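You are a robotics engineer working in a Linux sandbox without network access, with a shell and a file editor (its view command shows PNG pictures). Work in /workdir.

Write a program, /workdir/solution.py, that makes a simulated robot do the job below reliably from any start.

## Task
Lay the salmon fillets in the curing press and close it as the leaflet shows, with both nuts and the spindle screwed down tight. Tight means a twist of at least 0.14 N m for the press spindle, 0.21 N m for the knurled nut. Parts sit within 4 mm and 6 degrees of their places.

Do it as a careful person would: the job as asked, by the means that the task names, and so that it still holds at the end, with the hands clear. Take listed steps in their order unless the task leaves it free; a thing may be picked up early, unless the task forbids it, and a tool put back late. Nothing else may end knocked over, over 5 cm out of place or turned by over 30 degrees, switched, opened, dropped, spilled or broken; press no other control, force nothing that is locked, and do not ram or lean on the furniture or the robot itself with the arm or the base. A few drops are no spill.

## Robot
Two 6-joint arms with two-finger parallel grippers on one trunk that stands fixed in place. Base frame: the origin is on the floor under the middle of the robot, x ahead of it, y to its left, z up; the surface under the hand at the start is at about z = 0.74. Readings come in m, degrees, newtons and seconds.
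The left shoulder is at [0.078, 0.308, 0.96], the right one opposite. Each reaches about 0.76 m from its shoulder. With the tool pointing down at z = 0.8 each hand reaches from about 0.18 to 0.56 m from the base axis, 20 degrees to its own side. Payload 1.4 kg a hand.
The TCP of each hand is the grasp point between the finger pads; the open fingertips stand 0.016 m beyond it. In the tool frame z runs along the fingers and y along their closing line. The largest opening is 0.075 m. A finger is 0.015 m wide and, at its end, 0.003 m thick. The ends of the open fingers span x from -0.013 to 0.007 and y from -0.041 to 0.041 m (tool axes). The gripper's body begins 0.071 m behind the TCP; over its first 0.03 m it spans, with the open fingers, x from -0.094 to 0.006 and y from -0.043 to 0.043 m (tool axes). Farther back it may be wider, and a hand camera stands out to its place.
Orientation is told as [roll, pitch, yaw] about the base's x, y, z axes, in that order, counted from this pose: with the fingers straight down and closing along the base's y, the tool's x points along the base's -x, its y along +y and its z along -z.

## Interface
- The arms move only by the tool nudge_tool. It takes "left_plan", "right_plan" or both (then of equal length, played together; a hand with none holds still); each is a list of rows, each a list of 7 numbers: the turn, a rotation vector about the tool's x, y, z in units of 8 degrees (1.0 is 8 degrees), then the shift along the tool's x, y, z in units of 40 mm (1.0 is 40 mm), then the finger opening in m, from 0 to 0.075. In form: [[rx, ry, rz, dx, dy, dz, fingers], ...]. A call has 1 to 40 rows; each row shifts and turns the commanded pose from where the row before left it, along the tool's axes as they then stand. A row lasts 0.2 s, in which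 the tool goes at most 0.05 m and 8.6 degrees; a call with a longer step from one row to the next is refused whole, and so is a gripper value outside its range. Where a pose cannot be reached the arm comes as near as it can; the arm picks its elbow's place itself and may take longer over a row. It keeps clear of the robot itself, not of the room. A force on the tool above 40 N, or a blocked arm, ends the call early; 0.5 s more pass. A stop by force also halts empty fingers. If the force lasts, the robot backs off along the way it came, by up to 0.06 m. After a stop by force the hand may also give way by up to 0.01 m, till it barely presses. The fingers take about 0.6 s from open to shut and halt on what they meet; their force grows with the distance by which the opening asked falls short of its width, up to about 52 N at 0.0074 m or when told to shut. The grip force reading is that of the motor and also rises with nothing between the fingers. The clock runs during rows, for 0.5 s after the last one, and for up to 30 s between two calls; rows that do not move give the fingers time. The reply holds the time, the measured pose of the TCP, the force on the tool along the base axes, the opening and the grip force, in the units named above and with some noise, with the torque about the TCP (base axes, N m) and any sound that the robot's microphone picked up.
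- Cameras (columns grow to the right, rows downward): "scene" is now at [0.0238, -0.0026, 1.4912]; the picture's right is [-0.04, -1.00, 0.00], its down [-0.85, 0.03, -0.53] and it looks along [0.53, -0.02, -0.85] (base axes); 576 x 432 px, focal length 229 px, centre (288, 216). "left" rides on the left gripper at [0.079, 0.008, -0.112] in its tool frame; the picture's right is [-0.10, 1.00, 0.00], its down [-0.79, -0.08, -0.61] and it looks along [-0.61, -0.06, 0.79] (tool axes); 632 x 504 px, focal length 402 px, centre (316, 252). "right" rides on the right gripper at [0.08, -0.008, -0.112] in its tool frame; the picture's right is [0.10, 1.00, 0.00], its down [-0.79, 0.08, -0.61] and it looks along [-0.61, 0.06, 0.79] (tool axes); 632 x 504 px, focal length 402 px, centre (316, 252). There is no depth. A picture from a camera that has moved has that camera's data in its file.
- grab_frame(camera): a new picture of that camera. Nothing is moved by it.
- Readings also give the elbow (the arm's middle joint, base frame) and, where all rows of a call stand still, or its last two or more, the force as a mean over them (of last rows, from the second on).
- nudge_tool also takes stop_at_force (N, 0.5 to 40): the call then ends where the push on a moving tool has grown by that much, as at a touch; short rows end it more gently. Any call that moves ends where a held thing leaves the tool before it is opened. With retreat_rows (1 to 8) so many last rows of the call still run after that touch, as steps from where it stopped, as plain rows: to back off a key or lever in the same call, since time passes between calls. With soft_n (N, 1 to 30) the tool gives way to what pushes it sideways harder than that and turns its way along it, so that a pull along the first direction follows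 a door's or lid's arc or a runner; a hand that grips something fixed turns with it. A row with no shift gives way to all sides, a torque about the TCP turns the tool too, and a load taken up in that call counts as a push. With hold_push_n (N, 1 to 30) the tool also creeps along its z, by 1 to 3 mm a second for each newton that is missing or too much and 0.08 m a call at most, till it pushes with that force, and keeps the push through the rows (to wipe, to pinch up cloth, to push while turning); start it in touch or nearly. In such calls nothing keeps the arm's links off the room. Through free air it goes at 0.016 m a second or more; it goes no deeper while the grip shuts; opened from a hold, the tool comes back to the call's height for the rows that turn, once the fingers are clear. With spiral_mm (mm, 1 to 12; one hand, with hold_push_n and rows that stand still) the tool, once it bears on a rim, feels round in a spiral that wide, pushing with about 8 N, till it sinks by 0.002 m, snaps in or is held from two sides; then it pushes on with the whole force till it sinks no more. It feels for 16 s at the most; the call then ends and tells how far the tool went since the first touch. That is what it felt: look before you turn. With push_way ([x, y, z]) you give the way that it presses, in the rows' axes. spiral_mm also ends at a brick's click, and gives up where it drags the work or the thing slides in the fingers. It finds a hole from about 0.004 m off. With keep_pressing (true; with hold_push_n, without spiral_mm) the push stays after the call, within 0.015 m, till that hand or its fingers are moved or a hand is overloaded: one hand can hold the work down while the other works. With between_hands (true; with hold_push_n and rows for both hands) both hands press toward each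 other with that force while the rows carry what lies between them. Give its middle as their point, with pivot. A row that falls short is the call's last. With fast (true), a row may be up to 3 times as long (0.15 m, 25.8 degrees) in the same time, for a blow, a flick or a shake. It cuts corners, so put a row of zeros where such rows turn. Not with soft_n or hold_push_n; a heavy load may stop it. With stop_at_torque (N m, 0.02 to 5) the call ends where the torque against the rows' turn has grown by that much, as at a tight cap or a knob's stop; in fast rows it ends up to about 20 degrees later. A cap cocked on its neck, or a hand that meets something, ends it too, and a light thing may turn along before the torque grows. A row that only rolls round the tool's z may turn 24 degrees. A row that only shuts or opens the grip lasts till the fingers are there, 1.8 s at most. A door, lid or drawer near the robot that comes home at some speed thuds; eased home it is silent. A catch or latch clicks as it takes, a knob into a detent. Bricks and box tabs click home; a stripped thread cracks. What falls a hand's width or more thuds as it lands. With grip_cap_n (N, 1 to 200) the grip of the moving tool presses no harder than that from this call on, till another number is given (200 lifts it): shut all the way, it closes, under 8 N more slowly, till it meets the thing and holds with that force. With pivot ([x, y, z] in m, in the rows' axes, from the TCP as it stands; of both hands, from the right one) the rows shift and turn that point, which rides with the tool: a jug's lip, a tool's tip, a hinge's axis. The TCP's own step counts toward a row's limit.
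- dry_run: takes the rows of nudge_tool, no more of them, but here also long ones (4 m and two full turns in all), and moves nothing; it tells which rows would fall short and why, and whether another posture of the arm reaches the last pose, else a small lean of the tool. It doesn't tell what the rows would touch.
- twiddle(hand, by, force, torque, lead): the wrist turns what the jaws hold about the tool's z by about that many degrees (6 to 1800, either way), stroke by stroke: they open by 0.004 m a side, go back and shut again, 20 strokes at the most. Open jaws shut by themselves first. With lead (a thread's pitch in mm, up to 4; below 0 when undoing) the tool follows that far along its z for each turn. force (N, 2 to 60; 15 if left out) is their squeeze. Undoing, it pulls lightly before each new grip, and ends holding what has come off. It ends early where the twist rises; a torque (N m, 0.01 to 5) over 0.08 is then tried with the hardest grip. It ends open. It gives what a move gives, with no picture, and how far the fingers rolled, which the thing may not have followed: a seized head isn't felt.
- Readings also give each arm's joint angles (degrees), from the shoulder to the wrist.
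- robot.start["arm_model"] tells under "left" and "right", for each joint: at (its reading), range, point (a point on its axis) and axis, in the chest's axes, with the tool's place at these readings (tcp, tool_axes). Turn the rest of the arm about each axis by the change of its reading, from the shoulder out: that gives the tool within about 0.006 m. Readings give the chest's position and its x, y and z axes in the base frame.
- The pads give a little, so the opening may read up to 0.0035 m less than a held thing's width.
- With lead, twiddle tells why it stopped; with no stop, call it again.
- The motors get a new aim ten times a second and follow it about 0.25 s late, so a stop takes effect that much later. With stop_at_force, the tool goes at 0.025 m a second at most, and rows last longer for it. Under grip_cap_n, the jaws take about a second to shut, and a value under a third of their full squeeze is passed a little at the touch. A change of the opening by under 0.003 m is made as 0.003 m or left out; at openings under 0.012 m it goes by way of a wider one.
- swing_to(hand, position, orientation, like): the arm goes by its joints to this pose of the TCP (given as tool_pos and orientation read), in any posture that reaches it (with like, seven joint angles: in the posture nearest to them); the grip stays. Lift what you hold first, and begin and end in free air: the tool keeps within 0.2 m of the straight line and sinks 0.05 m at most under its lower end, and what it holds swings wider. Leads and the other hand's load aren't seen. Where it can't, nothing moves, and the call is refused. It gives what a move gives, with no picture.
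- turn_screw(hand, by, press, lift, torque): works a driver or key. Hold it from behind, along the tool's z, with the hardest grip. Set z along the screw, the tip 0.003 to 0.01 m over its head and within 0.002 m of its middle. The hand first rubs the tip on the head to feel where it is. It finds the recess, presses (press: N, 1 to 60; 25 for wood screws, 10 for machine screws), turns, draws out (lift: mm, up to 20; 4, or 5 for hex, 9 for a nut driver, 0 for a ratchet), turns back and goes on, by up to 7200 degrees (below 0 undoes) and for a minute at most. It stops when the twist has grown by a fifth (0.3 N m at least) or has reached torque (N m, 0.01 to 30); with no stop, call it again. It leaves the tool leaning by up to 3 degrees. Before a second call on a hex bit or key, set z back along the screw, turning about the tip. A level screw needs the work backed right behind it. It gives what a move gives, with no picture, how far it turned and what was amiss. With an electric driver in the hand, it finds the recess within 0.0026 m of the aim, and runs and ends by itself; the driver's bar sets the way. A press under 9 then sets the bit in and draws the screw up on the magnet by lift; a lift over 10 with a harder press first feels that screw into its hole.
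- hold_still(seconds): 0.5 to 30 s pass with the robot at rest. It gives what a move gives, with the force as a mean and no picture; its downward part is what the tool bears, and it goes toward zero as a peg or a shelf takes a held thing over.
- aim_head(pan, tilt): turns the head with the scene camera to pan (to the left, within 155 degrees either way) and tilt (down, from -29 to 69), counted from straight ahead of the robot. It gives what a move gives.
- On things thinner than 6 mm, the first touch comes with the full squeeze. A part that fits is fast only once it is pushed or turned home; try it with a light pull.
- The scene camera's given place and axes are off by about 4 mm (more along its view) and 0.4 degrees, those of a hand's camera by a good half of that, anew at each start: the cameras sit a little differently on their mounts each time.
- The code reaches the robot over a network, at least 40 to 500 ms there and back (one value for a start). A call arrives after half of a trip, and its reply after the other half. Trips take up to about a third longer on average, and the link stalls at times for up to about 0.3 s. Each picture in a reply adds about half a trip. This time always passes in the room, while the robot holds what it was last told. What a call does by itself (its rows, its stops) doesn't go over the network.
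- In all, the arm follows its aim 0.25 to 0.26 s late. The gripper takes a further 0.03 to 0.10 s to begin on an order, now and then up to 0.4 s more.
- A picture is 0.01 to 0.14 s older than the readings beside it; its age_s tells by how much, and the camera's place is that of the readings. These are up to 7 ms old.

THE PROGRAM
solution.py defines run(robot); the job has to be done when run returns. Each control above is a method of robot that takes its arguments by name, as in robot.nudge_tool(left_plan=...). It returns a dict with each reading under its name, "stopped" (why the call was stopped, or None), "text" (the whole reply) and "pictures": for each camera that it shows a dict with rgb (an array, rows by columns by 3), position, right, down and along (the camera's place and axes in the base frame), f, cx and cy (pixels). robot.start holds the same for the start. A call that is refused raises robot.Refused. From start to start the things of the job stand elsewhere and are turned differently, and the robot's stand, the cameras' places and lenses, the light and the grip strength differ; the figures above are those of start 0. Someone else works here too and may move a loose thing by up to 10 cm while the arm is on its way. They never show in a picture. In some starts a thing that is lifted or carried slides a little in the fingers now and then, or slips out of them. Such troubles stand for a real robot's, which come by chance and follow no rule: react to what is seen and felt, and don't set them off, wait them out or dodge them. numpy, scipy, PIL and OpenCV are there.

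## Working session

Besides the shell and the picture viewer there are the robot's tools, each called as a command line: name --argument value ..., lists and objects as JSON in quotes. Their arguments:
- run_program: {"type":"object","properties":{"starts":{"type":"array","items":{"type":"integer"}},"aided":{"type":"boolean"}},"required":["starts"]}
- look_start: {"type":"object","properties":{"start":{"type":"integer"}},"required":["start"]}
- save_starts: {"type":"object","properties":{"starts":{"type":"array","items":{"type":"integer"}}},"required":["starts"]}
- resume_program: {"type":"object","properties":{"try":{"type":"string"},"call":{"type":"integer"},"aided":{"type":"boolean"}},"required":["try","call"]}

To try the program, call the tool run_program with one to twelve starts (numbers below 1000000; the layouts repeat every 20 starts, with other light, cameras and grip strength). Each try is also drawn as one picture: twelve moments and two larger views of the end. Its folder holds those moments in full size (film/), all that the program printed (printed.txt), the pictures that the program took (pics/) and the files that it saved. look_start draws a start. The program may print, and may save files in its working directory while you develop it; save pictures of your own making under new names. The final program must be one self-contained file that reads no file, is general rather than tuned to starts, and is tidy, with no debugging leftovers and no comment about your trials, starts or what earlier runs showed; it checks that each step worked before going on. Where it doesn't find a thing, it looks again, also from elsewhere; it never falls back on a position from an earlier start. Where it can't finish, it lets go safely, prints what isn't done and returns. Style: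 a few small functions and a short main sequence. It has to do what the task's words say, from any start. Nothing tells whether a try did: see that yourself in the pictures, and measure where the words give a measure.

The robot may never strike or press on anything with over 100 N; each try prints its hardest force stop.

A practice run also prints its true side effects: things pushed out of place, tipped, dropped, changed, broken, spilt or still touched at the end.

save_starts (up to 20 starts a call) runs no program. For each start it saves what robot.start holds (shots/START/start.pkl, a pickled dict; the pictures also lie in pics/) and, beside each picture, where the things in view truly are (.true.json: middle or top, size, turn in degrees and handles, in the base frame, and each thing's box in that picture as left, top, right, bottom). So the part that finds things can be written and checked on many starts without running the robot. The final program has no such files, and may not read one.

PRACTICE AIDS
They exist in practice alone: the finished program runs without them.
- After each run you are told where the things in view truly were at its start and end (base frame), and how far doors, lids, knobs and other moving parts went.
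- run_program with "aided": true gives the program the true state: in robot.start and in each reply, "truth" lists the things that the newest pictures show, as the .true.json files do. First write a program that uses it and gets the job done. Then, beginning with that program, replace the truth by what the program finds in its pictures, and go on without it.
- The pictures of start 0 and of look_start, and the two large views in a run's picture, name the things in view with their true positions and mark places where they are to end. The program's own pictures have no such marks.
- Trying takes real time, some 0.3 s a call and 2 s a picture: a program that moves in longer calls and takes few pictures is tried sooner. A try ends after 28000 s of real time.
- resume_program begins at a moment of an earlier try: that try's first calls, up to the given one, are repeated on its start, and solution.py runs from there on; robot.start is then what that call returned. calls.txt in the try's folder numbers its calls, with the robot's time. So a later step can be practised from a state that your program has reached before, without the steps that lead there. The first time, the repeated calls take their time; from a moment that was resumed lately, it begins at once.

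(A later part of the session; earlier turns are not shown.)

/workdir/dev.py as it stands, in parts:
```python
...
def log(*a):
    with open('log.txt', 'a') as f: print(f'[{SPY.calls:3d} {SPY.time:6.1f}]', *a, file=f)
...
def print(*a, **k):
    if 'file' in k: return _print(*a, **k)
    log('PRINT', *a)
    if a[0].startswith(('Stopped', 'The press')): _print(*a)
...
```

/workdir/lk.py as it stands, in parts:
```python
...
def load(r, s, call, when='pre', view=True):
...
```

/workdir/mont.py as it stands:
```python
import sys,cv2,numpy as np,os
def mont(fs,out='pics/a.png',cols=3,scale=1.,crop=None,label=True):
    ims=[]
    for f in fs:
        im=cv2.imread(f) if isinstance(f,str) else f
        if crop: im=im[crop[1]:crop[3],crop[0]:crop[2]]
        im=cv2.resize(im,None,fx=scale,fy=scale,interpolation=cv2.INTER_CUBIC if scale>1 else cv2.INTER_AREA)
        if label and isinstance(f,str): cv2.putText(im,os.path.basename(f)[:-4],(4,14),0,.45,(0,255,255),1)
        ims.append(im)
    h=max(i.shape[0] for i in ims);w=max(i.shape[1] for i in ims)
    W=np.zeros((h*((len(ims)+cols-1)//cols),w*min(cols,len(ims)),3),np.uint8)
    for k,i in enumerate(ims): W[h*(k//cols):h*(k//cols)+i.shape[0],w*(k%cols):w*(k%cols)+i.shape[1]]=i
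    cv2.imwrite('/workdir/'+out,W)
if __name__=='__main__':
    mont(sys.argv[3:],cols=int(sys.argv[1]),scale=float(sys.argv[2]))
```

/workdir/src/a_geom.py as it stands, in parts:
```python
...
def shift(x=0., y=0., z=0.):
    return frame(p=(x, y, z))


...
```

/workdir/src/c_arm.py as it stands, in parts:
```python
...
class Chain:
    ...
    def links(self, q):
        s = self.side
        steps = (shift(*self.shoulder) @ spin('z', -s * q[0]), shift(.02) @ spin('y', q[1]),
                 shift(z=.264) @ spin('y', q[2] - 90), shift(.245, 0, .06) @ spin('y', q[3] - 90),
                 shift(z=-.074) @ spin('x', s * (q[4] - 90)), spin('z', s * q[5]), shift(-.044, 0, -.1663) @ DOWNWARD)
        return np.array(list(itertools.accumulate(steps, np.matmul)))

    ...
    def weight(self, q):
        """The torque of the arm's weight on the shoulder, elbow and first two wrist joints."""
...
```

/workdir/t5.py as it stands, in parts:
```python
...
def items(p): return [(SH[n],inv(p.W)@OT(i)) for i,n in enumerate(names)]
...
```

```bash
cd /workdir && cat src/i_screw.py src/m_main.py dev.py x0.py ed.py st.sh lg.sh m.sh lk.py
```

```text
# ---------------------------------------------------------------- screwing

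# A thread's travel and pitch, and the squeeze with which it is turned.
THREADS = {NUT: (.0068, .00125, 28), SPINDLE: (.0205, .004, 17)}
# The twist that the joints' friction may add to a reading.
FRICTION = .16


def swing(arm, axis, tool, start, end, touch):
    """Swings the hand about a vertical axis. Gives whether the pads have slipped on the way."""
    path = [arm.joints(axis @ spin('z', a) @ tool) for a in np.linspace(start, end, 2 + int(abs(end - start) / 4))]
    try:
        arm.follow([q for q in path if q is not None] or [arm.q], .03, touch, 2 if touch else 3, 6 if touch else 8)
    except Trouble as trouble:
        if arm.load or 'left the tool' not in str(trouble):
            raise
        return True


def start_thread(cell, arm, seat):
    """Sets a nut on its stud and turns it on, until it withstands a light pull."""
    thing = arm.load
    for aside in DITHER:
        feel(cell, arm, lambda: seat(0), [0, 0, 0], aside, .004)
        axis = level(thing.pose, thing.pose[2, 3])
        swing(arm, shift(z=-.002) @ axis, inv(axis) @ arm.tool, 0, -55, True)
        arm.creep(thing.place[:3, 3], [(0, 0, .005)])
        cell.world.unsettle(cell.base, 1, 1)
        check_hold(cell, arm, True)
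        if (thing.pose - seat(0))[2, 3] < .0015:
            return arm.creep(thing.place[:3, 3], [(0, 0, -.001)])
    raise Trouble(f'the {thing.kind.name} does not catch its thread')


def widest_sweep(world, arms, thing, axis, travel):
    """The grip that can swing farthest round a screw, now and once that has sunk: the grip and its two end angles."""
    _, site, width, depth = SITES[thing.kind][0]
    best = (0, None)
    for arm, tilt in itertools.product(arms, range(0, 61, 10)):
        space, tool = Space(world, arm, thing), site @ grip_at(depth, tilt, 0)

        def clear(T):
            q = arm.joints(T)
            return strain(q) < 1.5 and space.clearances(q, width + .014).min() > 1.2
        good = [all(clear(shift(.003, 0, z) @ axis @ spin('z', a) @ tool) for z in (.015, -travel)) for a in range(0, 360, 10)]
        runs = [list(run) for ok, run in itertools.groupby(range(-360, 360, 10), lambda a: good[a // 10]) if ok]
        for run in runs:
            if (worth := min(run[-1] - run[0], 200) - tilt / 3) > best[0]:
                best = worth, (Grip(0, arm, site, tool, width, depth, opening=width + .014), run[-1], run[0])
    if best[1] is None:
        raise Trouble(f'the {thing.kind.name} cannot be turned')
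    return best[1]


def stroke(arm, axis, grip, angles, squeeze, limit):
    """Grips a screw, swings on through the angles until the twist passes the limit or the pads slip,
    lets go and swings back. Gives the twist that was felt last and the angle turned."""
    arm.jaws(0, grip_cap_n=squeeze)
    try:
        if not grip.fits(arm.width):
            raise Trouble('the fingers have missed the screw')
        for a, b in zip(angles, angles[1:]):
            slipped = swing(arm, axis, grip.tool, a, b, True)
            felt = (arm.torque + np.cross((arm.tool - axis)[:3, 3], arm.force))[2]
            if slipped or felt > limit:
                break
    finally:
        arm.let_go(grip.opening)
    b += wrap(heading((inv(axis) @ arm.tool @ inv(grip.tool))[:3, 0]) - b)
    swing(arm, axis, grip.tool, b, angles[0], False)
    return felt, angles[0] - b


def tighten(cell, task):
    """Turns a screw down. The squeeze sets the twist at which the pads slip on it,
    so it is tight when it has stopped sinking and that twist is felt."""
    thing, world = task.thing, cell.world
    travel, pitch, squeeze = THREADS[thing.kind]

    def axis():
        return shift(z=(thing.pose - task.goal())[2, 3]) @ task.goal()

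    def height():
        world.belief.widen(thing, spread((0, 0, 1), (0, 0, 10)))
        world.unsettle(cell.base, .5, .5)
        cell.look(arm)
        return (thing.pose - task.goal())[2, 3]
    grip, start, end = widest_sweep(world, cell.arms, thing, axis(), max(0, travel + (axis() - task.goal())[2, 3]))
    arm, limit, firm = grip.arm, task.torque + FRICTION, 0
    approach(cell, arm, thing, inv(thing.pose) @ axis() @ spin('z', start) @ grip.tool, grip.opening)
    z = height()
    for _ in range(8 + round(2 * travel / pitch * 360 / (start - end))):
        arm.trim(axis() @ spin('z', start) @ grip.tool, FINGERTIPS, .0018)
        near = z + travel < pitch * (start - end) / 360 + .001
        felt, turned = stroke(arm, axis(), grip, np.linspace(start, end, 2 + near * (start - end) // 40), squeeze, limit)
        thing.place = thing.place @ spin('z', -turned * (felt < limit))
        before, z = z, height()
        still = z < -travel / 2 and before - z < .0003 + .3 * pitch * turned / 360
        firm = firm + (felt > limit) if still else 0
        if firm == 2:
            return rise(arm)
        squeeze *= 1.1 if still and felt < limit else 1
    raise Trouble(f'the {thing.kind.name} does not get tight')


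# ---------------------------------------------------------------- the job

class Task:
    """A part's seat on its support (mm), the height over it at which the part enters, and the twist that it needs.
    A screw's seat is where its thread begins."""

    def __init__(self, kind, support, x, y, z, turn=0, entry=0, torque=0):
        self.kind, self.support, self.seat = kind, support, shift(x / 1000, y / 1000, z / 1000) @ spin('z', turn)
        self.entry, self.hover, self.torque = entry / 1000, max(entry + 15, 30) / 1000, torque
        self.thing, self.tried = None, []

    def goal(self):
        return self.support.pose @ self.seat

    @property
    def tolerance(self):
        """How far off its seat the part may be left; the margin for errors of sight shrinks with each attempt."""
        return min(.004, .003 + .0003 * max(0, len(self.tried) - 1))

    def met_by(self, thing, within=.003):
        """Whether the thing is in this place. A fitted part is when it has come down."""
        off = inv(self.goal()) @ thing.pose
        height = max(off[2, 3], 0) if self.torque else abs(off[2, 3])
        turn = wrap(heading(off[:3, 0]), 180) * (self.kind.period == 180)
        return norm(off[:2, 3]) < within * (1 + (self.kind in FITTED)) and height < within and abs(turn) < 4.5 and lean(off) < 5


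def leaflet(cell):
    """The leaflet's steps, each with its parts."""
    base, plate = cell.base, cell.stock[STOCK.index(PLATE)]
    return [[Task(DISH, base, 0, 0, 24, entry=6)], [Task(RACK, base, 0, 0, 28, entry=32)],
            [Task(SACHET, base, 0, 0, 36, 90), *(Task(FILLET, base, end * 46, 0, 36, 90, 18) for end in ENDS)],
            [Task(kind, base, x, y, 62) for kind, x, y in
             ((CUCUMBER, 46, -23), (LEMON, -46, -23), (LEMON, 46, 23), (CUCUMBER, -46, 23))],
            [Task(PLATE, base, 0, 0, 72, entry=14)], [Task(CAP, plate, 0, 0, 17.5, entry=8.5)],
            [Task(BEAM, base, 0, 0, 128.2, entry=36)],
            [Task(COLLAR, base, end * STUD_X, 0, 148.2, entry=16) for end in ENDS],
            [Task(NUT, base, end * STUD_X, 0, 164, torque=.21) for end in ENDS],
            [Task(SPINDLE, base, 0, 0, 128.2, entry=21, torque=.14)]]


def advance(cell, thing, task):
    """Puts the thing in its place, or if no grip allows that, somewhere handier."""
    world, pose = cell.world, thing.pose
    if grip := choose(world, thing, pose, placings(world, cell.arms, thing, pose, task)):
        take(cell, thing, grip)
        task.tried.append((grip.arm, grip.final))
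        put(cell, grip.arm, task)
    elif grip := choose(world, thing, pose, grips(cell.arms, thing.kind, pose, True)):
        take(cell, thing, grip)
        set_down(cell, grip.arm, task)
    elif pose[2, 3] < TABLE + .02:
        draw(cell, thing)
    else:
        task.tried.append((None, None))
        raise Trouble(f'the {thing.kind.name} cannot be gripped')


def install(cell, task):
    """Works at a part until a look shows it in its place."""
    if task.thing and task.met_by(task.thing, task.tolerance + .0008):
        return
    thing, task.thing = task.thing, None
    if thing:
        cell.world.hand_over(thing, None, thing.pose, spread(1, 1))
    for _ in range(16):
        try:
            empty_hands(cell, task)
            thing = cell.locate(task.kind, task.goal()[:3, 3])
            inspect(cell, thing)
            if task.met_by(thing, task.tolerance):
                task.thing = thing
                return cell.world.hand_over(thing, cell.base, thing.pose, spread(.5, .5))
            advance(cell, thing, task)
        except Trouble as trouble:
            print(f'{task.kind.name}: {trouble}')
    empty_hands(cell, task)
    raise Trouble(f'the {task.kind.name} is not in its place')


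def fasten(cell, task):
    """Works at a screw until it is tight."""
    for _ in range(4):
        install(cell, task)
        try:
            return tighten(cell, task)
        except Trouble as trouble:
            print(f'{task.kind.name}: {trouble}')
    raise Trouble(f'the {task.kind.name} is not tight')


def run(robot):
    cell = Cell(robot)
    steps = leaflet(cell)
    try:
        cell.survey()
        while steps:
            # Twice round, as a part may nudge its neighbour.
            for task in steps[0] * 2:
                install(cell, task)
            for task in steps[0]:
                if task.torque:
                    fasten(cell, task)
            steps.pop(0)
        print('The press is packed and screwed down.')
    except Trouble as trouble:
        print(f'Stopped, as {trouble}. Not done:', ', '.join(task.kind.name for step in steps for task in step))
    with contextlib.suppress(Trouble):
        cell.clear()


# ======================= DEV HARNESS (not part of the final program)
import copyreg, pickle, os, time, traceback, glob, sys, types
np.set_printoptions(precision=1, suppress=True, linewidth=200)
KINDS = {k.name: k for k in list(globals().values()) if isinstance(k, Kind)}
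class _Save(pickle.Pickler):
    def persistent_id(s, o):
        if isinstance(o, Kind): return ('kind', o.name)
        if isinstance(o, Spy): return ('robot', 0)
        if isinstance(o, Sight): return ('none', 0)
        if isinstance(o, type) and globals().get(o.__name__) is o and o.__module__ == Kind.__module__: return ('class', o.__name__)
class _Load(pickle.Unpickler):
    def persistent_load(s, p): return {'kind': lambda n: KINDS[n], 'robot': lambda n: SPY, 'none': lambda n: None, 'class': lambda n: globals()[n]}[p[0]](p[1])
SPY = None
def log(*a):
    with open('log.txt', 'a') as f: print(f'[{SPY.calls:3d} {SPY.time:6.1f}]', *a, file=f)
class Spy:
    def __init__(s, r): s.r, s.calls, s.time, s.start, s.Refused, s.truth, s.reply, s.n = r, 0, r.start.get('time', 0), r.start, r.Refused, None, r.start, 0
    def __getattr__(s, name):
        def call(**kw):
            s.calls += 1
            r = getattr(s.r, name)(**kw); s.time = r.get('time', s.time); s.truth = r.get('truth') if name == 'grab_frame' else s.truth
            if name != 'grab_frame': s.reply = r
            for x in r.get('truth') or []:
                if x['name'] == 'press base':
                    now = (*x['centre'], x['yaw'])
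                    if s.__dict__.get('was', now) != now: log('   BASE MOVED', name, now)
                    s.was = now
            with open('calls_full.txt', 'a') as f: print(s.calls, name, {k: (len(v) if k.endswith('plan') else v) for k, v in kw.items()}, '\n   ', r['text'].replace('\n', ' | ')[:1500], file=f)
            extra = [l for l in r['text'].split('\n') if not l.startswith(('time', 'left_', 'right_', 'chest', 'head', 'left joints', 'right joints', 'stops so far'))] if name != 'grab_frame' else []
            if extra: log('   !', name, ' | '.join(extra)[:300])
            return r
        return call
def short(t): return t.kind.name.replace('press ', '').replace(' slice', '').split()[-1][:6]
def verr(cell, t):
    """error against the truth, relative to the base, mm"""
    T = SPY.truth or []; out = ''
    for x in T:
        if x['name'] == 'press base': cell.tbase = x
    if not hasattr(cell, 'tbase'): return ''
    b = cell.tbase; B = shift(b['centre'][0], b['centre'][1], TABLE) @ spin('z', b['yaw']); E = cell.base.pose
    if (B[:3, 0] @ E[:3, 0]) < 0: B = B @ spin('z', 180)
    c = apply(B @ inv(E) @ t.pose, [0, 0, t.kind.solids[:, 6].max() / 2]); d = [(c - x['centre'], x) for x in T if x['name'] == t.kind.name]
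    if not d: return ''
    e, x = min(d, key=lambda a: norm(a[0]))
    return f"err{(e * 1000).round(0)} tilt {lean(t.pose):.0f}/{x['tilt']}"
FOCUS = [None]
_look = Cell.look
def look(cell, arm, sought=None):
    t0 = time.process_time(); r = _look(cell, arm, sought); v = cell.last; SPY.n += 1
    im = cv2.resize(v.rgb[..., ::-1], None, fx=2, fy=2, interpolation=cv2.INTER_CUBIC)
    for t in cell.world.things:
        for u in v.project(apply(t.pose, v.outline(t, cell.world.things)[0])):
            cv2.circle(im, tuple(int(a) for a in np.round(u * 2 + .5)), 1, (0, 255, 0) if r.get(t, 0) > .55 else (0, 0, 255), -1)
    cv2.imwrite(f'd{SPY.calls:04d}.jpg', im)
    f = arm.load or arm.other.load or sought or FOCUS[0]
    log('look', arm.name[0], f'{time.process_time() - t0:.1f}s', f'w{arm.width * 1000:.1f}', *([short(f), f'{r.get(f, -1):.2f}', verr(cell, f)] if f else []),
        *(['inhand', f.place[:3, 3] * 1000] if f and f.held else []), *(['off', offset(TASK[0], f)] if f and TASK[0] and TASK[0].kind is f.kind and offset(TASK[0], f) else []), '| low:', *[f'{short(t)}{s:.1f}' for t, s in r.items() if s < .55])
    return r
Cell.look = look
_trim = Arm.trim
def trim(arm, goal, points, within):
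    m = lambda: f"{arm.miss(goal, points).mean(0) * 1000 * [1, 1, 2]}{norm(arm.miss(goal, points), axis=1).max() * 1000:.1f}"
    c = SPY.calls; a = m(); _trim(arm, goal, points, within)
    if SPY.calls > c: log('trim', a, '->', m(), SPY.calls - c, 'calls')
Arm.trim = trim
_take = take
def take(cell, thing, grip):
    FOCUS[0] = thing; G = inv(grip.site) @ grip.tool
    log('TAKE', short(thing), thing.pose[:3, 3] * 1000, grip.arm.name, 'ROUGH' * (grip.final is None), f'cost {grip.cost:.1f} tilt {np.degrees(np.arctan2(-G[2, 0], -G[2, 2])):.0f} swing {np.degrees(np.arcsin(G[0, 1])):.0f} open {grip.opening * 1000:.0f} at', grip.site[:3, 3] * 1000)
    return _take(cell, thing, grip)
_creep = Arm.creep
def creep(arm, point, moves):
    a = apply(arm.tool, point); f = arm.force; _creep(arm, point, moves)
    log('creep', np.array(moves[-1]) * 1000, 'went', (apply(arm.tool, point) - a) * 1000, 'F', f, '->', arm.force)
Arm.creep = creep
_follow = Arm.follow
def follow(arm, path, step, touch=False, rest=3, degrees=7, **options):
    g = arm.gain; _follow(arm, path, step, touch, rest, degrees, **options)
    with open('lag.txt', 'a') as f: _print(SPY.calls, arm.name[0], int(touch), rest, f'{g:.2f}', *(path[-1] - arm.q).round(2), *((arm.links(path[-1])[6] - arm.links(arm.q)[6])[:3, 3] * 1000).round(2), *arm.q.round(0), *arm.force, file=f)
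Arm.follow = follow
_print = print
def print(*a, **k):
    if 'file' in k: return _print(*a, **k)
    log('PRINT', *a)
    if a[0].startswith(('Stopped', 'The press')): _print(*a)
_pull = choose_pull
def choose_pull(world, arms, thing):
    FOCUS[0] = thing; t0 = time.process_time(); r = _pull(world, arms, thing)
    log('PULL', short(thing), thing.pose[:3, 3] * 1000, r[0].name, 'catch', r[1][:3, 3] * 1000, 'q', r[0].joints(r[1]), 'legs', *[l[:2] * 1000 for l in r[2]], f'{time.process_time() - t0:.0f}s'); return r
_spot = free_spot
def free_spot(world, arm, task):
    t0 = time.process_time(); T = _spot(world, arm, task); log('SPOT', T[:3, 3] * 1000, round(heading(T[:3, 2 if lean(T) > 45 else 0])), f'{time.process_time() - t0:.0f}s'); return T
TASK = [None]
def offset(task, thing):
    off = inv(task.goal()) @ thing.pose
    return f'{off[:3, 3] * 1000} turn {wrap(heading(off[:3, 0]), thing.kind.period or 1):.1f} lean {lean(off):.1f}' if norm(off[:3, 3]) < .07 else ''
_met = Task.met_by
def met_by(task, thing, *a):
    r = _met(task, thing, *a); TASK[0] = task
    if offset(task, thing): log('SEATED' if r else 'NOT SEATED', short(thing), offset(task, thing))
    return r
Task.met_by = met_by
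_install = install
def install(cell, task):
    was = task.thing; TASK[0] = task; _install(cell, task)
    if was is None: snap(cell, f'{10 - len(cell.layers)} {task.kind.name}')
_init, _survey, _leaflet, _run = Cell.__init__, Cell.survey, leaflet, run
def init(cell, robot): cell.__dict__.update(restore().__dict__) if SPY.time > 5 else _init(cell, robot)
def survey(cell):
    if SPY.time < 5: _survey(cell); snap(cell, 'survey')
def leaflet(cell):
    if SPY.time < 5: cell.layers = _leaflet(cell)
    cell.layers[:] = [l for l in cell.layers if not all(getattr(t, 'tight', 0) for t in l)]
    return cell.layers
Cell.__init__, Cell.survey = init, survey
_bv = way_to_view
def way_to_view(world, arm, thing):
    t0 = time.process_time(); r = _bv(world, arm, thing)
    if not thing.held: FOCUS[0] = thing
    if r is None: log('NO VIEW'); return r
    d = (arm.true_pose(r[-1][0][-1]) @ arm.mount)[:3, 3] - thing.pose[:3, 3]; log('view', arm.name[0], short(thing), f'dist {norm(d):.2f} az {heading(d):.0f} el {np.degrees(np.arcsin(d[2] / norm(d))):.0f} {time.process_time() - t0:.0f}s'); return r
def start_no(): return int(os.getcwd().split('_start')[-1])
def torque(arm): return np.array(SPY.reply[arm.name + '_wrist_torque'])
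def jt(arm):
    L = arm.links(arm.q); f = force(arm); return arm.axes(L).T @ np.r_[f, torque(arm) + np.cross(L[6][:3, 3], f)]
def force(arm): return np.array(SPY.reply[arm.name + '_force'])
def snap(cell, tag):
    SPY.hold_still(seconds=.5)
    with open(f'snap_{SPY.time:.1f}.pkl', 'wb') as f: _Save(f).dump((cell, SPY.calls))
    log('SNAP', tag)
def restore():
    """the cell of the snapshot taken at the time at which this try begins"""
    s = os.getcwd().split('_start')[-1]
    files = sorted(glob.glob(f'/workdir/runs/*_start{s}/snap_*.pkl'), key=lambda f: (abs(float(f.split('snap_')[1][:-4]) - SPY.time) // .3, -os.path.getmtime(f)))
    with open(files[0], 'rb') as f: cell, SPY.calls = _Load(f).load()
    log('RESTORED', files[0]); return cell
def run(robot):
    global SPY
    SPY = Spy(robot)
    try: _run(SPY)
    except Exception: log(traceback.format_exc()); _print(traceback.format_exc()[-150:])
    log('END cpu', round(time.process_time()))
def record(cell):
    S = cell.stock; car = lambda t: None if t.carrier is None else t.carrier.name if t.held else 'base'
    return dict(cov=cell.world.belief.cov.astype(np.float32), head=(cell.head.error.copy(), cell.head.told, cell.head.white),
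                arms=[dict(error=a.error.copy(), mount=a.mount, q=a.q.copy(), width=a.width, white=a.white, opening=a.opening, load=S.index(a.load) if a.load else None) for a in cell.arms],
                things=[(t.place.copy(), car(t), t in cell.world.things) for t in S], rim=cell.world.rim)
_look0 = Cell.look
def look(cell, arm, sought=None):
    pre = record(cell); r = _look0(cell, arm, sought); post = record(cell); del post['cov']
    os.makedirs('rec', exist_ok=True)
    with open(f'rec/{SPY.calls:04d}.pkl', 'wb') as f:
        pickle.dump(dict(pre=pre, post=post, arm=arm.name, sought=cell.stock.index(sought) if sought else None, shares={cell.stock.index(t): s for t, s in r.items()}, truth=SPY.truth), f)
    return r
Cell.look = look
def tru(name, p):
    T = [x for x in SPY.reply.get('truth') or SPY.truth or [] if x['name'] == name]
    if not T: return ''
    x = min(T, key=lambda x: norm(np.array(x['centre']) - p)); return f"TRUE {x['centre']} yaw {x['yaw']} tilt {x['tilt']}"
_swing = swing
def swing(arm, axis, tool, start, end, touch):
    r = _swing(arm, axis, tool, start, end, touch)
    if touch:
        T = inv(axis @ spin('z', end)) @ arm.tool @ inv(tool); m = arm.torque + np.cross(arm.tool[:3, 3] - axis[:3, 3], arm.force)
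        log('swing', round(start), round(end), 'at', T[:3, 3] * 1000, 'az', round(heading(T[:3, 0]), 1), 'F', arm.force, f'Mz {m[2]:.3f} ({arm.torque[2]:.2f})', f'w{arm.width * 1000:.1f}', tru('press spindle', axis[:3, 3]) if FOCUS[0].kind is SPINDLE else '')
    return r
_ws = widest_sweep
def widest_sweep(*a):
    g, s, e = r = _ws(*a); log('SWEEP', g.arm.name, s, e, 'tilt', round(180 - lean(g.tool))); return r
_tighten = tighten
def tighten(cell, task):
    TASK[0] = task; FOCUS[0] = task.thing; _tighten(cell, task); task.tight = True; snap(cell, 'tight')
def sub(f,a,b,n=1):
    f=f if '/' in f or f.endswith('.py') else [p for p in __import__('glob').glob('/workdir/src/*.py') if p.split('/')[-1].startswith(f)][0]
    s=open(f).read(); assert a in s,(f,a); open(f,'w').write(s.replace(a,b) if n==0 else s.replace(a,b,n))
def span(f,a,b,new):
    f=f if '/' in f or f.endswith('.py') else [p for p in __import__('glob').glob('/workdir/src/*.py') if p.split('/')[-1].startswith(f)][0]
    s=open(f).read(); i=s.index(a); j=s.index(b,i) if b else len(s); open(f,'w').write(s[:i]+new+s[j:])
#!/bin/bash
# st.sh RUN [starts]: troubles by start
r=$(printf %03d $1); shift
for d in $(if [ $# = 0 ]; then ls -dv runs/${r}_start*; else for s in $@; do echo runs/${r}_start$s; done; fi); do echo "== ${d#runs/} $(tail -1 $d/log.txt | cut -c1-40) takes $(grep -ac TAKE $d/log.txt) pulls $(grep -ac PULL $d/log.txt)"; grep -a -E "PRINT|Error" $d/log.txt | grep -a -v -E "PRINT (Stopped|The press)" | sed -E 's/^\[ *([0-9]+) [^]]*\] PRINT [^:]*: the /\1 /' | cut -c1-95 | awk '{c=$1; $1=""; if(!($0 in n)){o[++k]=$0; f[$0]=c}; n[$0]++} END{for(i=1;i<=k;i++) printf " %s:%s%s;", f[o[i]], o[i], (n[o[i]]>1?" x" n[o[i]]:""); if(k) print ""}'; done
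#!/bin/bash
# lg.sh run start from to
awk -v a=$3 -v b=$4 '{n=$0; sub(/^\[ */,"",n); split(n,x," "); if (x[1]+0>=a && x[1]+0<=b) print}' /workdir/runs/$(printf %03d $1)_start$2/log.txt | sed -E -e 's/^\[ *([0-9]+) +[0-9.]+\]/\1/' -e 's/look (.) [0-9.]+s/\1/' -e 's/ \| low:$//' -e 's/\[ +/[/g' -e 's/ +/ /g' -e 's/\.( |\])/\1/g' | cut -c1-170
#!/bin/bash
# m.sh cols scale run:n ...
python3 - "$@" <<'P'
import sys; sys.path.insert(0,'/workdir')
from mont import mont
import cv2,glob
ims=[]
for a in sys.argv[3:]:
    p=a.split(':'); f=glob.glob(f'/workdir/runs/{int(p[0]):03d}_start{p[1]}/d{int(p[2]):04d}.jpg')[0]; im=cv2.imread(f)
    if len(p)>3:
        x,y,w,h=map(int,p[3].split(',')); im=im[y:y+h,x:x+w]
    im=cv2.resize(im,None,fx=float(sys.argv[2]),fy=float(sys.argv[2]),interpolation=cv2.INTER_AREA)
    cv2.putText(im,':'.join(p[1:3]),(4,16),0,.55,(0,255,255),1); ims.append(im)
mont(ims,cols=int(sys.argv[1]))
P
"""loads a recorded look into a cell of the current source"""
from lib import *
class _R:
    def __init__(s): s.start = pickle.load(open('/workdir/shots/0/start.pkl', 'rb'))
_CELL = Cell(_R()); _C = {}
def picfile(run, call):
    if run not in _C:
        calls = [int(l.split()[0]) for l in open(run + '/calls_full.txt') if l[0].isdigit() and l.split()[1] == 'grab_frame']
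        fs = sorted(glob.glob(run + '/pics/*.png'), key=lambda f: int(os.path.basename(f).split('_')[0]))
        _C[run] = dict(zip(calls[::-1], fs[::-1]))
    return _C[run][call]
def rundir(r, s): return f'/workdir/runs/{r:03d}_start{s}'
def looks(r, s): return sorted(int(os.path.basename(f)[:4]) for f in glob.glob(rundir(r, s) + '/rec/*.pkl'))
def recd(r, s, call): return pickle.load(open(f'{rundir(r, s)}/rec/{call:04d}.pkl', 'rb'))
def load(r, s, call, when='pre', view=True):
    R = recd(r, s, call); st = R[when]; cell = _CELL; w = cell.world
    w.belief.cov = R['pre']['cov'].astype(float); cell.head.error, cell.head.told, cell.head.white = st['head']; w.rim = st['rim']
    for a, d in zip(cell.arms, st['arms']):
        a.__dict__.update(d); a.error = a.error.copy(); a.load = None if d['load'] is None else cell.stock[d['load']]
    car = {None: None, 'left': cell.arms[0], 'right': cell.arms[1], 'base': cell.base}
    for t, (p, c, _) in zip(cell.stock, st['things']): t.place, t.carrier = p.copy(), car[c]
    w.things = [t for t, x in zip(cell.stock, st['things']) if x[2]]
    arm = car[R['arm']]
    if not view: return cell, arm, None, R
    if os.path.isdir(rundir(r, s) + '/pics'):
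        f = picfile(rundir(r, s), call)
        v = View(dict({k: np.array(v) if isinstance(v, list) else v for k, v in json.load(open(f[:-3] + 'json')).items()}, rgb=cv2.imread(f)[..., ::-1].copy()), arm)
    else:
        im = cv2.imread(f'{rundir(r, s)}/d{call:04d}.jpg'); d = im.astype(int) - cv2.medianBlur(im, 7); b, g, rr = d.transpose(2, 0, 1)
        m = ((g - (b + rr) / 2 > 18) | (rr - (b + g) / 2 > 18)).astype(np.uint8)
        im = cv2.inpaint(im, cv2.dilate(m, np.ones((3, 3))), 2, cv2.INPAINT_TELEA)
        im = cv2.resize(im, None, fx=.5, fy=.5, interpolation=cv2.INTER_CUBIC); T = arm.links(R['post']['arms'][cell.arms.index(arm)]['q'])[6] @ MOUNTS[arm.name]
        p = dict(pickle.load(open(f'/workdir/shots/{s}/start.pkl', 'rb'))['pictures'][arm.name], rgb=im[..., ::-1].copy(), position=T[:3, 3], right=T[:3, 0], down=T[:3, 1], along=T[:3, 2])
        v = View(p, arm)
    arm.mask_hand(v); arm.other.mask_hand(v)
    return cell, arm, v, R
def crop(v, things, t, S=4, pad=25, dots=True):
    im = overlay(v, things, S, only=[t]) if dots else cv2.resize(v.rgb[..., ::-1], None, fx=S, fy=S, interpolation=cv2.INTER_CUBIC)
    u = v.project(apply(t.pose, t.kind.skin)); a = np.clip(u.min(0) - pad, 0, [632, 504]).astype(int) * S; b = np.clip(u.max(0) + pad, 0, [632, 504]).astype(int) * S
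    return im[a[1]:b[1], a[0]:b[0]]
```

```bash
cd /workdir && cp -r src src_v9 && ./st.sh 30 && cat lib.py | head -40 && cat t66.py
```

```text
== 030_start5 [1098 2066.4] END cpu 237 takes 17 pulls 2
== 030_start6 [1199 2290.1] END cpu 325 takes 22 pulls 7
 1084: fingers have missed the press spindle; 1088: press spindle is not where it was; 1092: press spindle has moved x3; 1103: press spindle is not in the hand as it should be x4; 1119: right arm cannot reach that far;
== 030_start7 [1146 2146.9] END cpu 263 takes 19 pulls 0
 87: left arm was stopped: stopped in row 7 (left hand): the held thing left the tool; the comman; 969: press spindle does not go on; 985: press spindle has moved;
== 030_start10 [1117 2162.8] END cpu 257 takes 20 pulls 2
 513: left arm cannot reach that far; 704: knurled nut has moved;
== 030_start11 [1191 2245.6] END cpu 399 takes 26 pulls 5
 190: salmon fillet has shifted in the hand; 409: right arm was stopped: a row fell short; 487: thrust cap has moved; 529: press beam has moved x8; 1106: press spindle has moved x4; 1118: right arm was stopped: stopped in row 8 (right hand): the held thing left the tool; the co; 1123: press spindle is not where it was x11;
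== 030_start12 [1232 2203.7] END cpu 261 takes 18 pulls 2
== 030_start13 [790 1492.0] END cpu 298 takes 14 pulls 1
 309: right arm was stopped: stopped in row 1 (right hand): the held thing left the tool; the com; 589: press beam does not go on x2; 607: press beam has moved; 740: right arm has no clear way x12;
== 030_start14 [1202 2560.2] END cpu 295 takes 20 pulls 1
 229: right arm was stopped: stopped in row 6 (right hand): the held thing left the tool; the com; 635: collar does not go on; 1037: press spindle has moved;
== 030_start16 [1262 2966.3] END cpu 295 takes 21 pulls 1
 633: press beam has moved;
== 030_start17 [1295 2716.6] END cpu 332 takes 20 pulls 5
 554: left arm cannot reach that far; 1041: press spindle has moved x5; 1084: fingers have missed the press spindle;
== 030_start18 [1218 2305.7] END cpu 335 takes 30 pulls 6
 434: right arm was stopped: stopped in row 5 (right hand): the held thing left the tool; the com; 479: press beam has moved x5; 510: right arm was stopped: stopped in row 7 (right hand): the held thing left the tool; the com; 542: press beam is not where it was; 1088: fingers have missed the press spindle x8; 1090: press spindle has moved x4;
== 030_start19 [1219 2317.3] END cpu 272 takes 21 pulls 1
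 277: cucumber slice has moved; 519: press beam has moved x2; 1040: press spindle is not in the hand as it should be;
import os,sys,pickle,json,glob,time
for f in sorted(glob.glob('/workdir/src/*.py')): exec(compile(open(f).read(),f,'exec'))
np.set_printoptions(precision=3,suppress=True,linewidth=170)
from mont import mont
import base as B_
def pics(run):
    L=[e for e in pickle.load(open(f'{run}/log.pkl','rb')) if e['kind']=='pic']
    for e in L: e['cam']['rgb']=cv2.imread(f"{run}/{e['file']}")[...,::-1].copy()
    return L
def truth(L):
    out=[]
    for e in L:
        for t in (e.get('truth') or []):
            if not any(o['name']==t['name'] and np.allclose(o['centre'],t['centre'],atol=.003) for o in out): out.append(t)
    return out
def top(view,z=.748,res=.002,x=(.25,.95),y=(-.65,.65)):
    Y,X=np.meshgrid(np.arange(y[1],y[0],-res),np.arange(x[1],x[0],-res))
    u=view.pixels(apply(inv(view.owner.camera),np.dstack([X,Y,0*X+z]))).astype(np.float32)
    return cv2.remap(view.rgb[...,::-1],u[...,0],u[...,1],cv2.INTER_CUBIC)
def overlay(view,things,S=1,col=(0,255,0),im=None,only=None):
    if im is None: im=cv2.resize(view.rgb[...,::-1],None,fx=S,fy=S,interpolation=cv2.INTER_CUBIC)
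    for t in only or things:
        P,D=view.outline(t,things)
        for u in view.pixels(apply(inv(view.owner.camera)@t.pose,P)):
            x,y=np.round((u+.5)*S-.5).astype(int)
            if 0<=y<im.shape[0] and 0<=x<im.shape[1]: im[y,x]=col
    return im
STARTS=(0,1,2,5,6,9,12,13,14,17)
KINDS={k.name:k for k in list(globals().values()) if isinstance(k,Kind)}
def true_place(t):
    k=KINDS[t['name']]; yaw=t['yaw']+(90 if k in (FILLET,SACHET) else 0)
    if k is SPINDLE: return None
    return shift(*t['centre'][:2],t['centre'][2]-t['size'][2]/2)@spin('z',yaw)
import copyreg
def kind_named(n): return KINDS[n]
copyreg.pickle(Kind,lambda k:(kind_named,(k.name,)))
from t64 import *
def dls(j,l): return j.T@inv(j@j.T+l*l*np.eye(len(j)))
def model(v,lam,a,q,w,j,x):
    dq=x[:6]+np.r_[0,x[6:10]*w,0]; e=x[10:13]
    if v=='shift': return shift(*e)@a.links(q+np.degrees(dq))[6]
    if v=='dls': dq=dq+dls(j,lam)[:,:3]@e
    if v=='dls+own': dq=dq+dls(j,lam)[:,:3]@(e-j[:3]@x[:6])
    if v=='dls+pitch': dq=dq+dls(j,lam)[:,:3]@(e-j[:3,3]*x[3])
    if v=='rot': dq=dq-x[:6]+dls(j,lam)@np.r_[e,j[3:]@x[:6]]
    if v=='pos': dq=dq+dls(j[:3],lam)@e
    if v=='dlsafter': dq=dq+dls(jac(a,q+np.degrees(dq)),lam)[:,:3]@e
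    if v=='iter':
        G=shift(*e)@a.links(q+np.degrees(dq))[6]
        for _ in range(3):
            M=a.links(q+np.degrees(dq))[6]; dq=dq+dls(jac(a,q+np.degrees(dq)),lam)@np.r_[(G-M)[:3,3],untwist(G@inv(M))[3:]]
    return a.links(q+np.degrees(dq))[6]
VS=[('shift',0),('dls',.04),('dls+own',.04),('dls+pitch',.04),('rot',.04),('pos',.04),('iter',.07)]
def job2(key):
    a=A[key[1]]; keep=[]
    for x in D[key]:
        if all(abs(x[1]-y[1]).max()>6 for y in keep): keep.append(x)
    Q=np.array([x[1] for x in keep]); W=[a.weight(q) for q in Q]; J=[jac(a,q) for q in Q]; out={}
    for v,lam in VS:
        def res(x,raw=False):
            o=np.array([np.r_[(T-M)[:3,3]*1000,np.degrees(untwist(T@inv(M))[3:]-x[13:16])] for (c,q,T,l),w,j in zip(keep,W,J) for M in [model(v,lam,a,q,w,j,x)]])
            return o if raw else np.r_[(o/[1,1,1,.25,.25,.25]).ravel(),x/np.r_[a.SIGMA[:10],.02,.02,.02,.005,.005,.005]]
        x=least_squares(res,np.zeros(16),x_scale=.01,max_nfev=4).x
        f=least_squares(res,x,loss='soft_l1',x_scale=.01,max_nfev=10); out[v,lam]=f.x,res(f.x,True),f.cost
    return key,keep,out
if __name__=='__main__':
    F=Pool(2).map(job2,[(4,'left'),(11,'right'),(18,'left'),(17,'left'),(19,'right'),(11,'left')],1); pickle.dump(F,open('armfit2.pkl','wb'))
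    for v in VS: print(v,*[f'{k[0]}{k[1][0]} {o[v][2]:.0f} {np.median(norm(o[v][1][:,:3],axis=1)):.1f}/{np.median(norm(o[v][1][:,3:],axis=1)):.2f} |' for k,_,o in F])
```

View /workdir/start0/pics/000_scene.png

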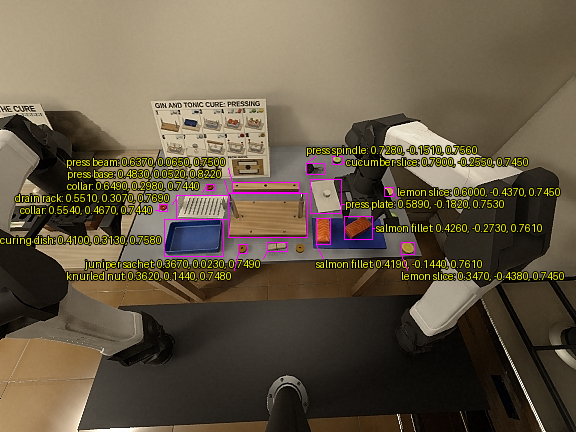

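```bash
cd /workdir && cat t63.py t64.py | head -70; python3 -c "
import pickle
D=pickle.load(open('armdata.pkl','rb'))
print({k:len(v) for k,v in D.items()})"
```

```text
from lk import *
D={}
for r,S in ((30,(5,6,7,10,11,12,13,14,16,17,18,19)),(26,(4,8,15))):
  for s in S:
    for c in looks(r,s)[6:]:
        cell,arm,_,R=load(r,s,c,'post',False); cam=arm.camera[:3,3]; E=[]
        for i,sh in R['shares'].items():
            t=cell.stock[i]
            if sh<.85 or t.held or t.kind in(LEAFLET,BOARD,FILLET,DISH): continue
            p=apply(t.pose,[0,0,t.kind.solids[:,6].max()/2]); d=[np.array(x['centre'])-p for x in R['truth'] if x['name']==t.kind.name]
            if d and norm(e:=min(d,key=norm))<.035 and norm(p-cam)<.33: E.append((norm(p-cam),*e))
        if E:
            E=np.array(E); e=np.median(E[E[:,0]<E[:,0].min()+.06,1:],0)
            D.setdefault((s,arm.name),[]).append((c,arm.q.copy(),shift(*e)@arm.tool,arm.load is not None))
pickle.dump(D,open('armdata.pkl','wb'))
import os; os.environ['OMP_NUM_THREADS']=os.environ['OPENBLAS_NUM_THREADS']='1'
from lk import *
import lk
from scipy.optimize import least_squares
from multiprocessing import Pool
D=pickle.load(open('armdata.pkl','rb')); A={a.name:a for a in lk._CELL.arms}
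def jac(a,q):
    L=a.links(q); return adjoint(shift(*-L[6][:3,3]))@a.axes(L)
def job(key):
    a=A[key[1]]; d=D[key]; keep=[]
    for x in d:
        if all(abs(x[1]-y[1]).max()>6 for y in keep): keep.append(x)
    keep=[x for i,x in enumerate(keep) if x[1][2]<50 or i%2==0]
    Q=np.array([x[1] for x in keep]); W=[a.weight(q) for q in Q]; J=[jac(a,q) for q in Q]; out={}
    for lam in (0,.03,.04,.05,.06,.08):
        P=[j.T@inv(j@j.T+lam**2*np.eye(6)) for j in J]
        def res(x,raw=False):
            o=[]
            for (c,q,T,l),w,p in zip(keep,W,P):
                dq=x[:6]+np.r_[0,x[6:10]*w,0]+(p[:,:3]@x[10:13] if lam else 0); M=a.links(q+np.degrees(dq))[6]
                if not lam: M=shift(*x[10:13])@M
                o.append(np.r_[(T-M)[:3,3]*1000,np.degrees(untwist(T@inv(M))[3:]-x[13:16])])
            if raw: return np.array(o)
            return np.r_[(np.array(o)/[1,1,1,.25,.25,.25]).ravel(),x/np.r_[a.SIGMA[:10],.02,.02,.02,.005,.005,.005]]
        x=least_squares(res,out[.03][0] if .03 in out else np.zeros(16),loss='soft_l1',x_scale=.01,max_nfev=12).x; out[lam]=x,res(x,True)
    return key,Q,out
if __name__=='__main__':
    F=Pool(2).map(job,sorted(D),1); pickle.dump(F,open('armfit.pkl','wb'))
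    Q=np.vstack([f[1] for f in F])
    for lam in F[0][2]:
        r=np.vstack([f[2][lam][1] for f in F]); n=norm(r[:,:3],axis=1); m=norm(r[:,3:],axis=1)
        print(lam,*[f'| q2 {lo}-{hi} n{k.sum()} {np.median(n[k]):.1f} {np.percentile(n[k],90):.1f} rot {np.median(m[k]):.2f}' for lo,hi in((0,33),(33,45),(45,70),(70,160)) for k in [(Q[:,2]>lo)&(Q[:,2]<=hi)]])
    for k,Q,o in F[:10]: x=o[.05][0]; print(k,np.degrees(x[:10]).round(2),(x[10:13]*1000).round(0))
{(5, 'right'): 74, (5, 'left'): 156, (6, 'right'): 162, (6, 'left'): 92, (7, 'right'): 150, (7, 'left'): 137, (10, 'right'): 131, (10, 'left'): 95, (11, 'right'): 166, (11, 'left'): 85, (12, 'right'): 127, (12, 'left'): 139, (13, 'right'): 117, (13, 'left'): 30, (14, 'right'): 148, (14, 'left'): 116, (16, 'right'): 109, (16, 'left'): 127, (17, 'right'): 163, (17, 'left'): 116, (18, 'left'): 111, (18, 'right'): 151, (19, 'right'): 181, (19, 'left'): 69, (4, 'right'): 128, (4, 'left'): 135, (8, 'right'): 137, (8, 'left'): 122, (15, 'right'): 122, (15, 'left'): 97}
```

```bash
cd /workdir && cat > t67.py <<'E'
from t64 import *
from scipy.special import wrightomega
RR=.264+np.hypot(.245,.06)
def model(v,lam,a,q,w,x):
    dq=x[:6]+np.r_[0,x[6:10]*w,0]; e=x[10:13]
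    L=a.links(q+np.degrees(dq)); r=L[3][:3,3]-L[1][:3,3]; s=RR-norm(r); r=r/norm(r); er=r@e
    c=0
    if lam: c=s-er-lam*wrightomega((s-er)/lam+np.log(s/lam)).real
    if 'k' in v: c+=x[16]*(.015/(s+.015)-.2)
    if 'g' in v: c+=x[16]*(q[2]-75)/50
    return shift(*e+r*c)@L[6]
VS=[('',0),('w',0),('',.007),('',.014),('',.028),('w',.014),('k',0),('k',.014),('g',.014)]
def job2(key):
    a=A[key[1]]; keep=[]
    for x in D[key]:
        if all(abs(x[1]-y[1]).max()>9 for y in keep): keep.append(x)
    Q=np.array([x[1] for x in keep]); W=[a.weight(q) for q in Q]; out={}; x=np.zeros(17)
    for v,lam in VS:
        pr=np.r_[a.SIGMA[:10],.02,.02,.02,.005,.005,.005,.01]
        if 'w' in v: pr[:4]=.2
        def res(x,raw=False):
            o=np.array([np.r_[(T-M)[:3,3]*1000,np.degrees(cv2.Rodrigues((T@inv(M))[:3,:3])[0].ravel()-x[13:16])] for (c,q,T,l),w in zip(keep,W) for M in [model(v,lam,a,q,w,x)]])
            return o if raw else np.r_[(o/[1,1,1,.25,.25,.25]).ravel(),x/pr]
        x=least_squares(res,x,x_scale=.01,max_nfev=3).x
        f=least_squares(res,x,loss='soft_l1',x_scale=.01,max_nfev=6); out[v,lam]=f.x,res(f.x,True),f.cost
    return key,keep,out
if __name__=='__main__':
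    F=Pool(2).map(job2,[(4,'left'),(11,'right'),(18,'left'),(17,'left'),(19,'right'),(11,'left'),(6,'right'),(16,'left')],1); pickle.dump(F,open('armfit2.pkl','wb'))
    for v in VS: print(v,*[f'{k[0]}{k[1][0]} {o[v][2]:.0f} {np.median(norm(o[v][1][:,:3],axis=1)):.1f}/{np.median(norm(o[v][1][:,3:],axis=1)):.2f} |' for k,_,o in F])
    for k,_,o in F:
        for v in (('',.014),('w',.014)): x=o[v][0]; print(k,v,np.degrees(x[:10]).round(1),(x[10:13]*1000).round(0))
E
time python3 t67.py
```

```text
('', 0) 4l 574 11.0/0.55 | 11r 279 2.7/0.31 | 18l 176 2.3/0.63 | 17l 120 2.3/0.23 | 19r 154 1.6/0.18 | 11l 54 1.9/0.25 | 6r 145 2.1/0.25 | 16l 51 1.6/0.15 |
('w', 0) 4l 353 6.4/0.33 | 11r 208 2.0/0.17 | 18l 89 1.5/0.19 | 17l 118 2.4/0.24 | 19r 152 1.6/0.18 | 11l 52 1.9/0.25 | 6r 114 2.1/0.17 | 16l 50 1.6/0.16 |
('', 0.007) 4l 343 6.4/0.33 | 11r 168 2.0/0.21 | 18l 83 1.5/0.22 | 17l 119 2.2/0.23 | 19r 130 1.5/0.21 | 11l 58 2.0/0.24 | 6r 134 2.1/0.16 | 16l 54 1.6/0.18 |
('', 0.014) 4l 335 6.2/0.33 | 11r 183 2.1/0.21 | 18l 90 1.7/0.25 | 17l 128 2.2/0.26 | 19r 146 1.7/0.23 | 11l 63 2.1/0.23 | 6r 144 2.3/0.15 | 16l 58 1.7/0.21 |
('', 0.028) 4l 325 5.2/0.34 | 11r 214 2.4/0.26 | 18l 103 1.8/0.29 | 17l 148 2.8/0.28 | 19r 177 2.0/0.26 | 11l 68 2.3/0.22 | 6r 154 2.4/0.16 | 16l 65 1.7/0.22 |
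('w', 0.014) 4l 330 6.2/0.33 | 11r 182 2.1/0.21 | 18l 89 1.7/0.26 | 17l 127 2.2/0.26 | 19r 145 1.8/0.23 | 11l 61 2.0/0.24 | 6r 142 2.3/0.15 | 16l 57 1.7/0.20 |
('k', 0) 4l 356 6.8/0.33 | 11r 178 1.9/0.21 | 18l 85 1.4/0.20 | 17l 119 2.2/0.24 | 19r 131 1.5/0.20 | 11l 53 1.8/0.24 | 6r 107 1.6/0.20 | 16l 50 1.6/0.16 |
('k', 0.014) 4l 332 6.1/0.33 | 11r 180 2.1/0.20 | 18l 86 1.5/0.21 | 17l 119 2.2/0.24 | 19r 133 1.5/0.21 | 11l 52 1.7/0.24 | 6r 110 1.7/0.19 | 16l 51 1.6/0.18 |
('g', 0.014) 4l 334 5.9/0.34 | 11r 172 2.0/0.19 | 18l 83 1.6/0.21 | 17l 115 2.2/0.22 | 19r 132 1.5/0.20 | 11l 52 1.5/0.24 | 6r 118 1.9/0.18 | 16l 50 1.5/0.16 |
(4, 'left') ('', 0.014) [ 0.5 -0.7 -2.   9.8 -1.2  0.8  0.   0.2 -0.2  1. ] [ 28.   5. -11.]
(4, 'left') ('w', 0.014) [ 0.5 -0.8 -2.4  9.9 -1.2  0.8  0.   0.2 -0.2  1. ] [ 28.   5. -12.]
(11, 'right') ('', 0.014) [-0.1 -0.   0.2  4.6 -1.3  3.3  0.  -0.1  0.6  0.9] [19. -5. -0.]
(11, 'right') ('w', 0.014) [-0.2 -0.   0.3  4.6 -1.3  3.3  0.  -0.1  0.6  0.9] [19. -5. -0.]
(18, 'left') ('', 0.014) [ 0.8 -0.6  0.7  2.6  2.4  2.9  0.  -0.   0.5  0.5] [14. -1. -0.]
(18, 'left') ('w', 0.014) [ 0.8 -0.8  0.9  2.6  2.4  2.9  0.  -0.   0.5  0.5] [15. -1. -0.]
(17, 'left') ('', 0.014) [ 0.  -0.1 -0.6 -5.2  0.9 -2.7  0.1  0.2  0.   0.4] [-22.  -5.   6.]
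(17, 'left') ('w', 0.014) [ 0.  -0.  -0.7 -5.2  0.9 -2.7  0.1  0.2  0.   0.4] [-23.  -5.   6.]
(19, 'right') ('', 0.014) [ 0.3  0.2 -0.5  3.7  1.1  0.3 -0.   0.1  0.4  0.7] [16.  2. -1.]
(19, 'right') ('w', 0.014) [ 0.3  0.3 -0.6  3.7  1.1  0.3 -0.   0.1  0.3  0.7] [15.  2. -1.]
(11, 'left') ('', 0.014) [-0.7 -0.8 -0.3 -3.4 -1.3  0.7  0.1  0.2  0.2  0.7] [-14.  -0.   6.]
(11, 'left') ('w', 0.014) [-0.7 -1.  -0.5 -3.4 -1.3  0.7  0.1  0.2  0.2  0.7] [-14.  -1.   5.]
(6, 'right') ('', 0.014) [ 0.6  0.7 -1.  -1.4  1.2 -4.6 -0.1  0.2  0.3  0.8] [-6.  2.  5.]
(6, 'right') ('w', 0.014) [ 0.6  0.9 -1.2 -1.4  1.2 -4.6 -0.1  0.3  0.3  0.8] [-6.  2.  6.]
(16, 'left') ('', 0.014) [-0.1 -0.4  0.3  2.1 -0.7  3.   0.  -0.   0.6  0.7] [ 9.  3. -0.]
(16, 'left') ('w', 0.014) [-0.1 -0.6  0.4  2.1 -0.7  3.   0.  -0.1  0.6  0.7] [ 9.  3. -0.]
real	0m22.972s
user	0m42.939s
sys	0m0.135s
```

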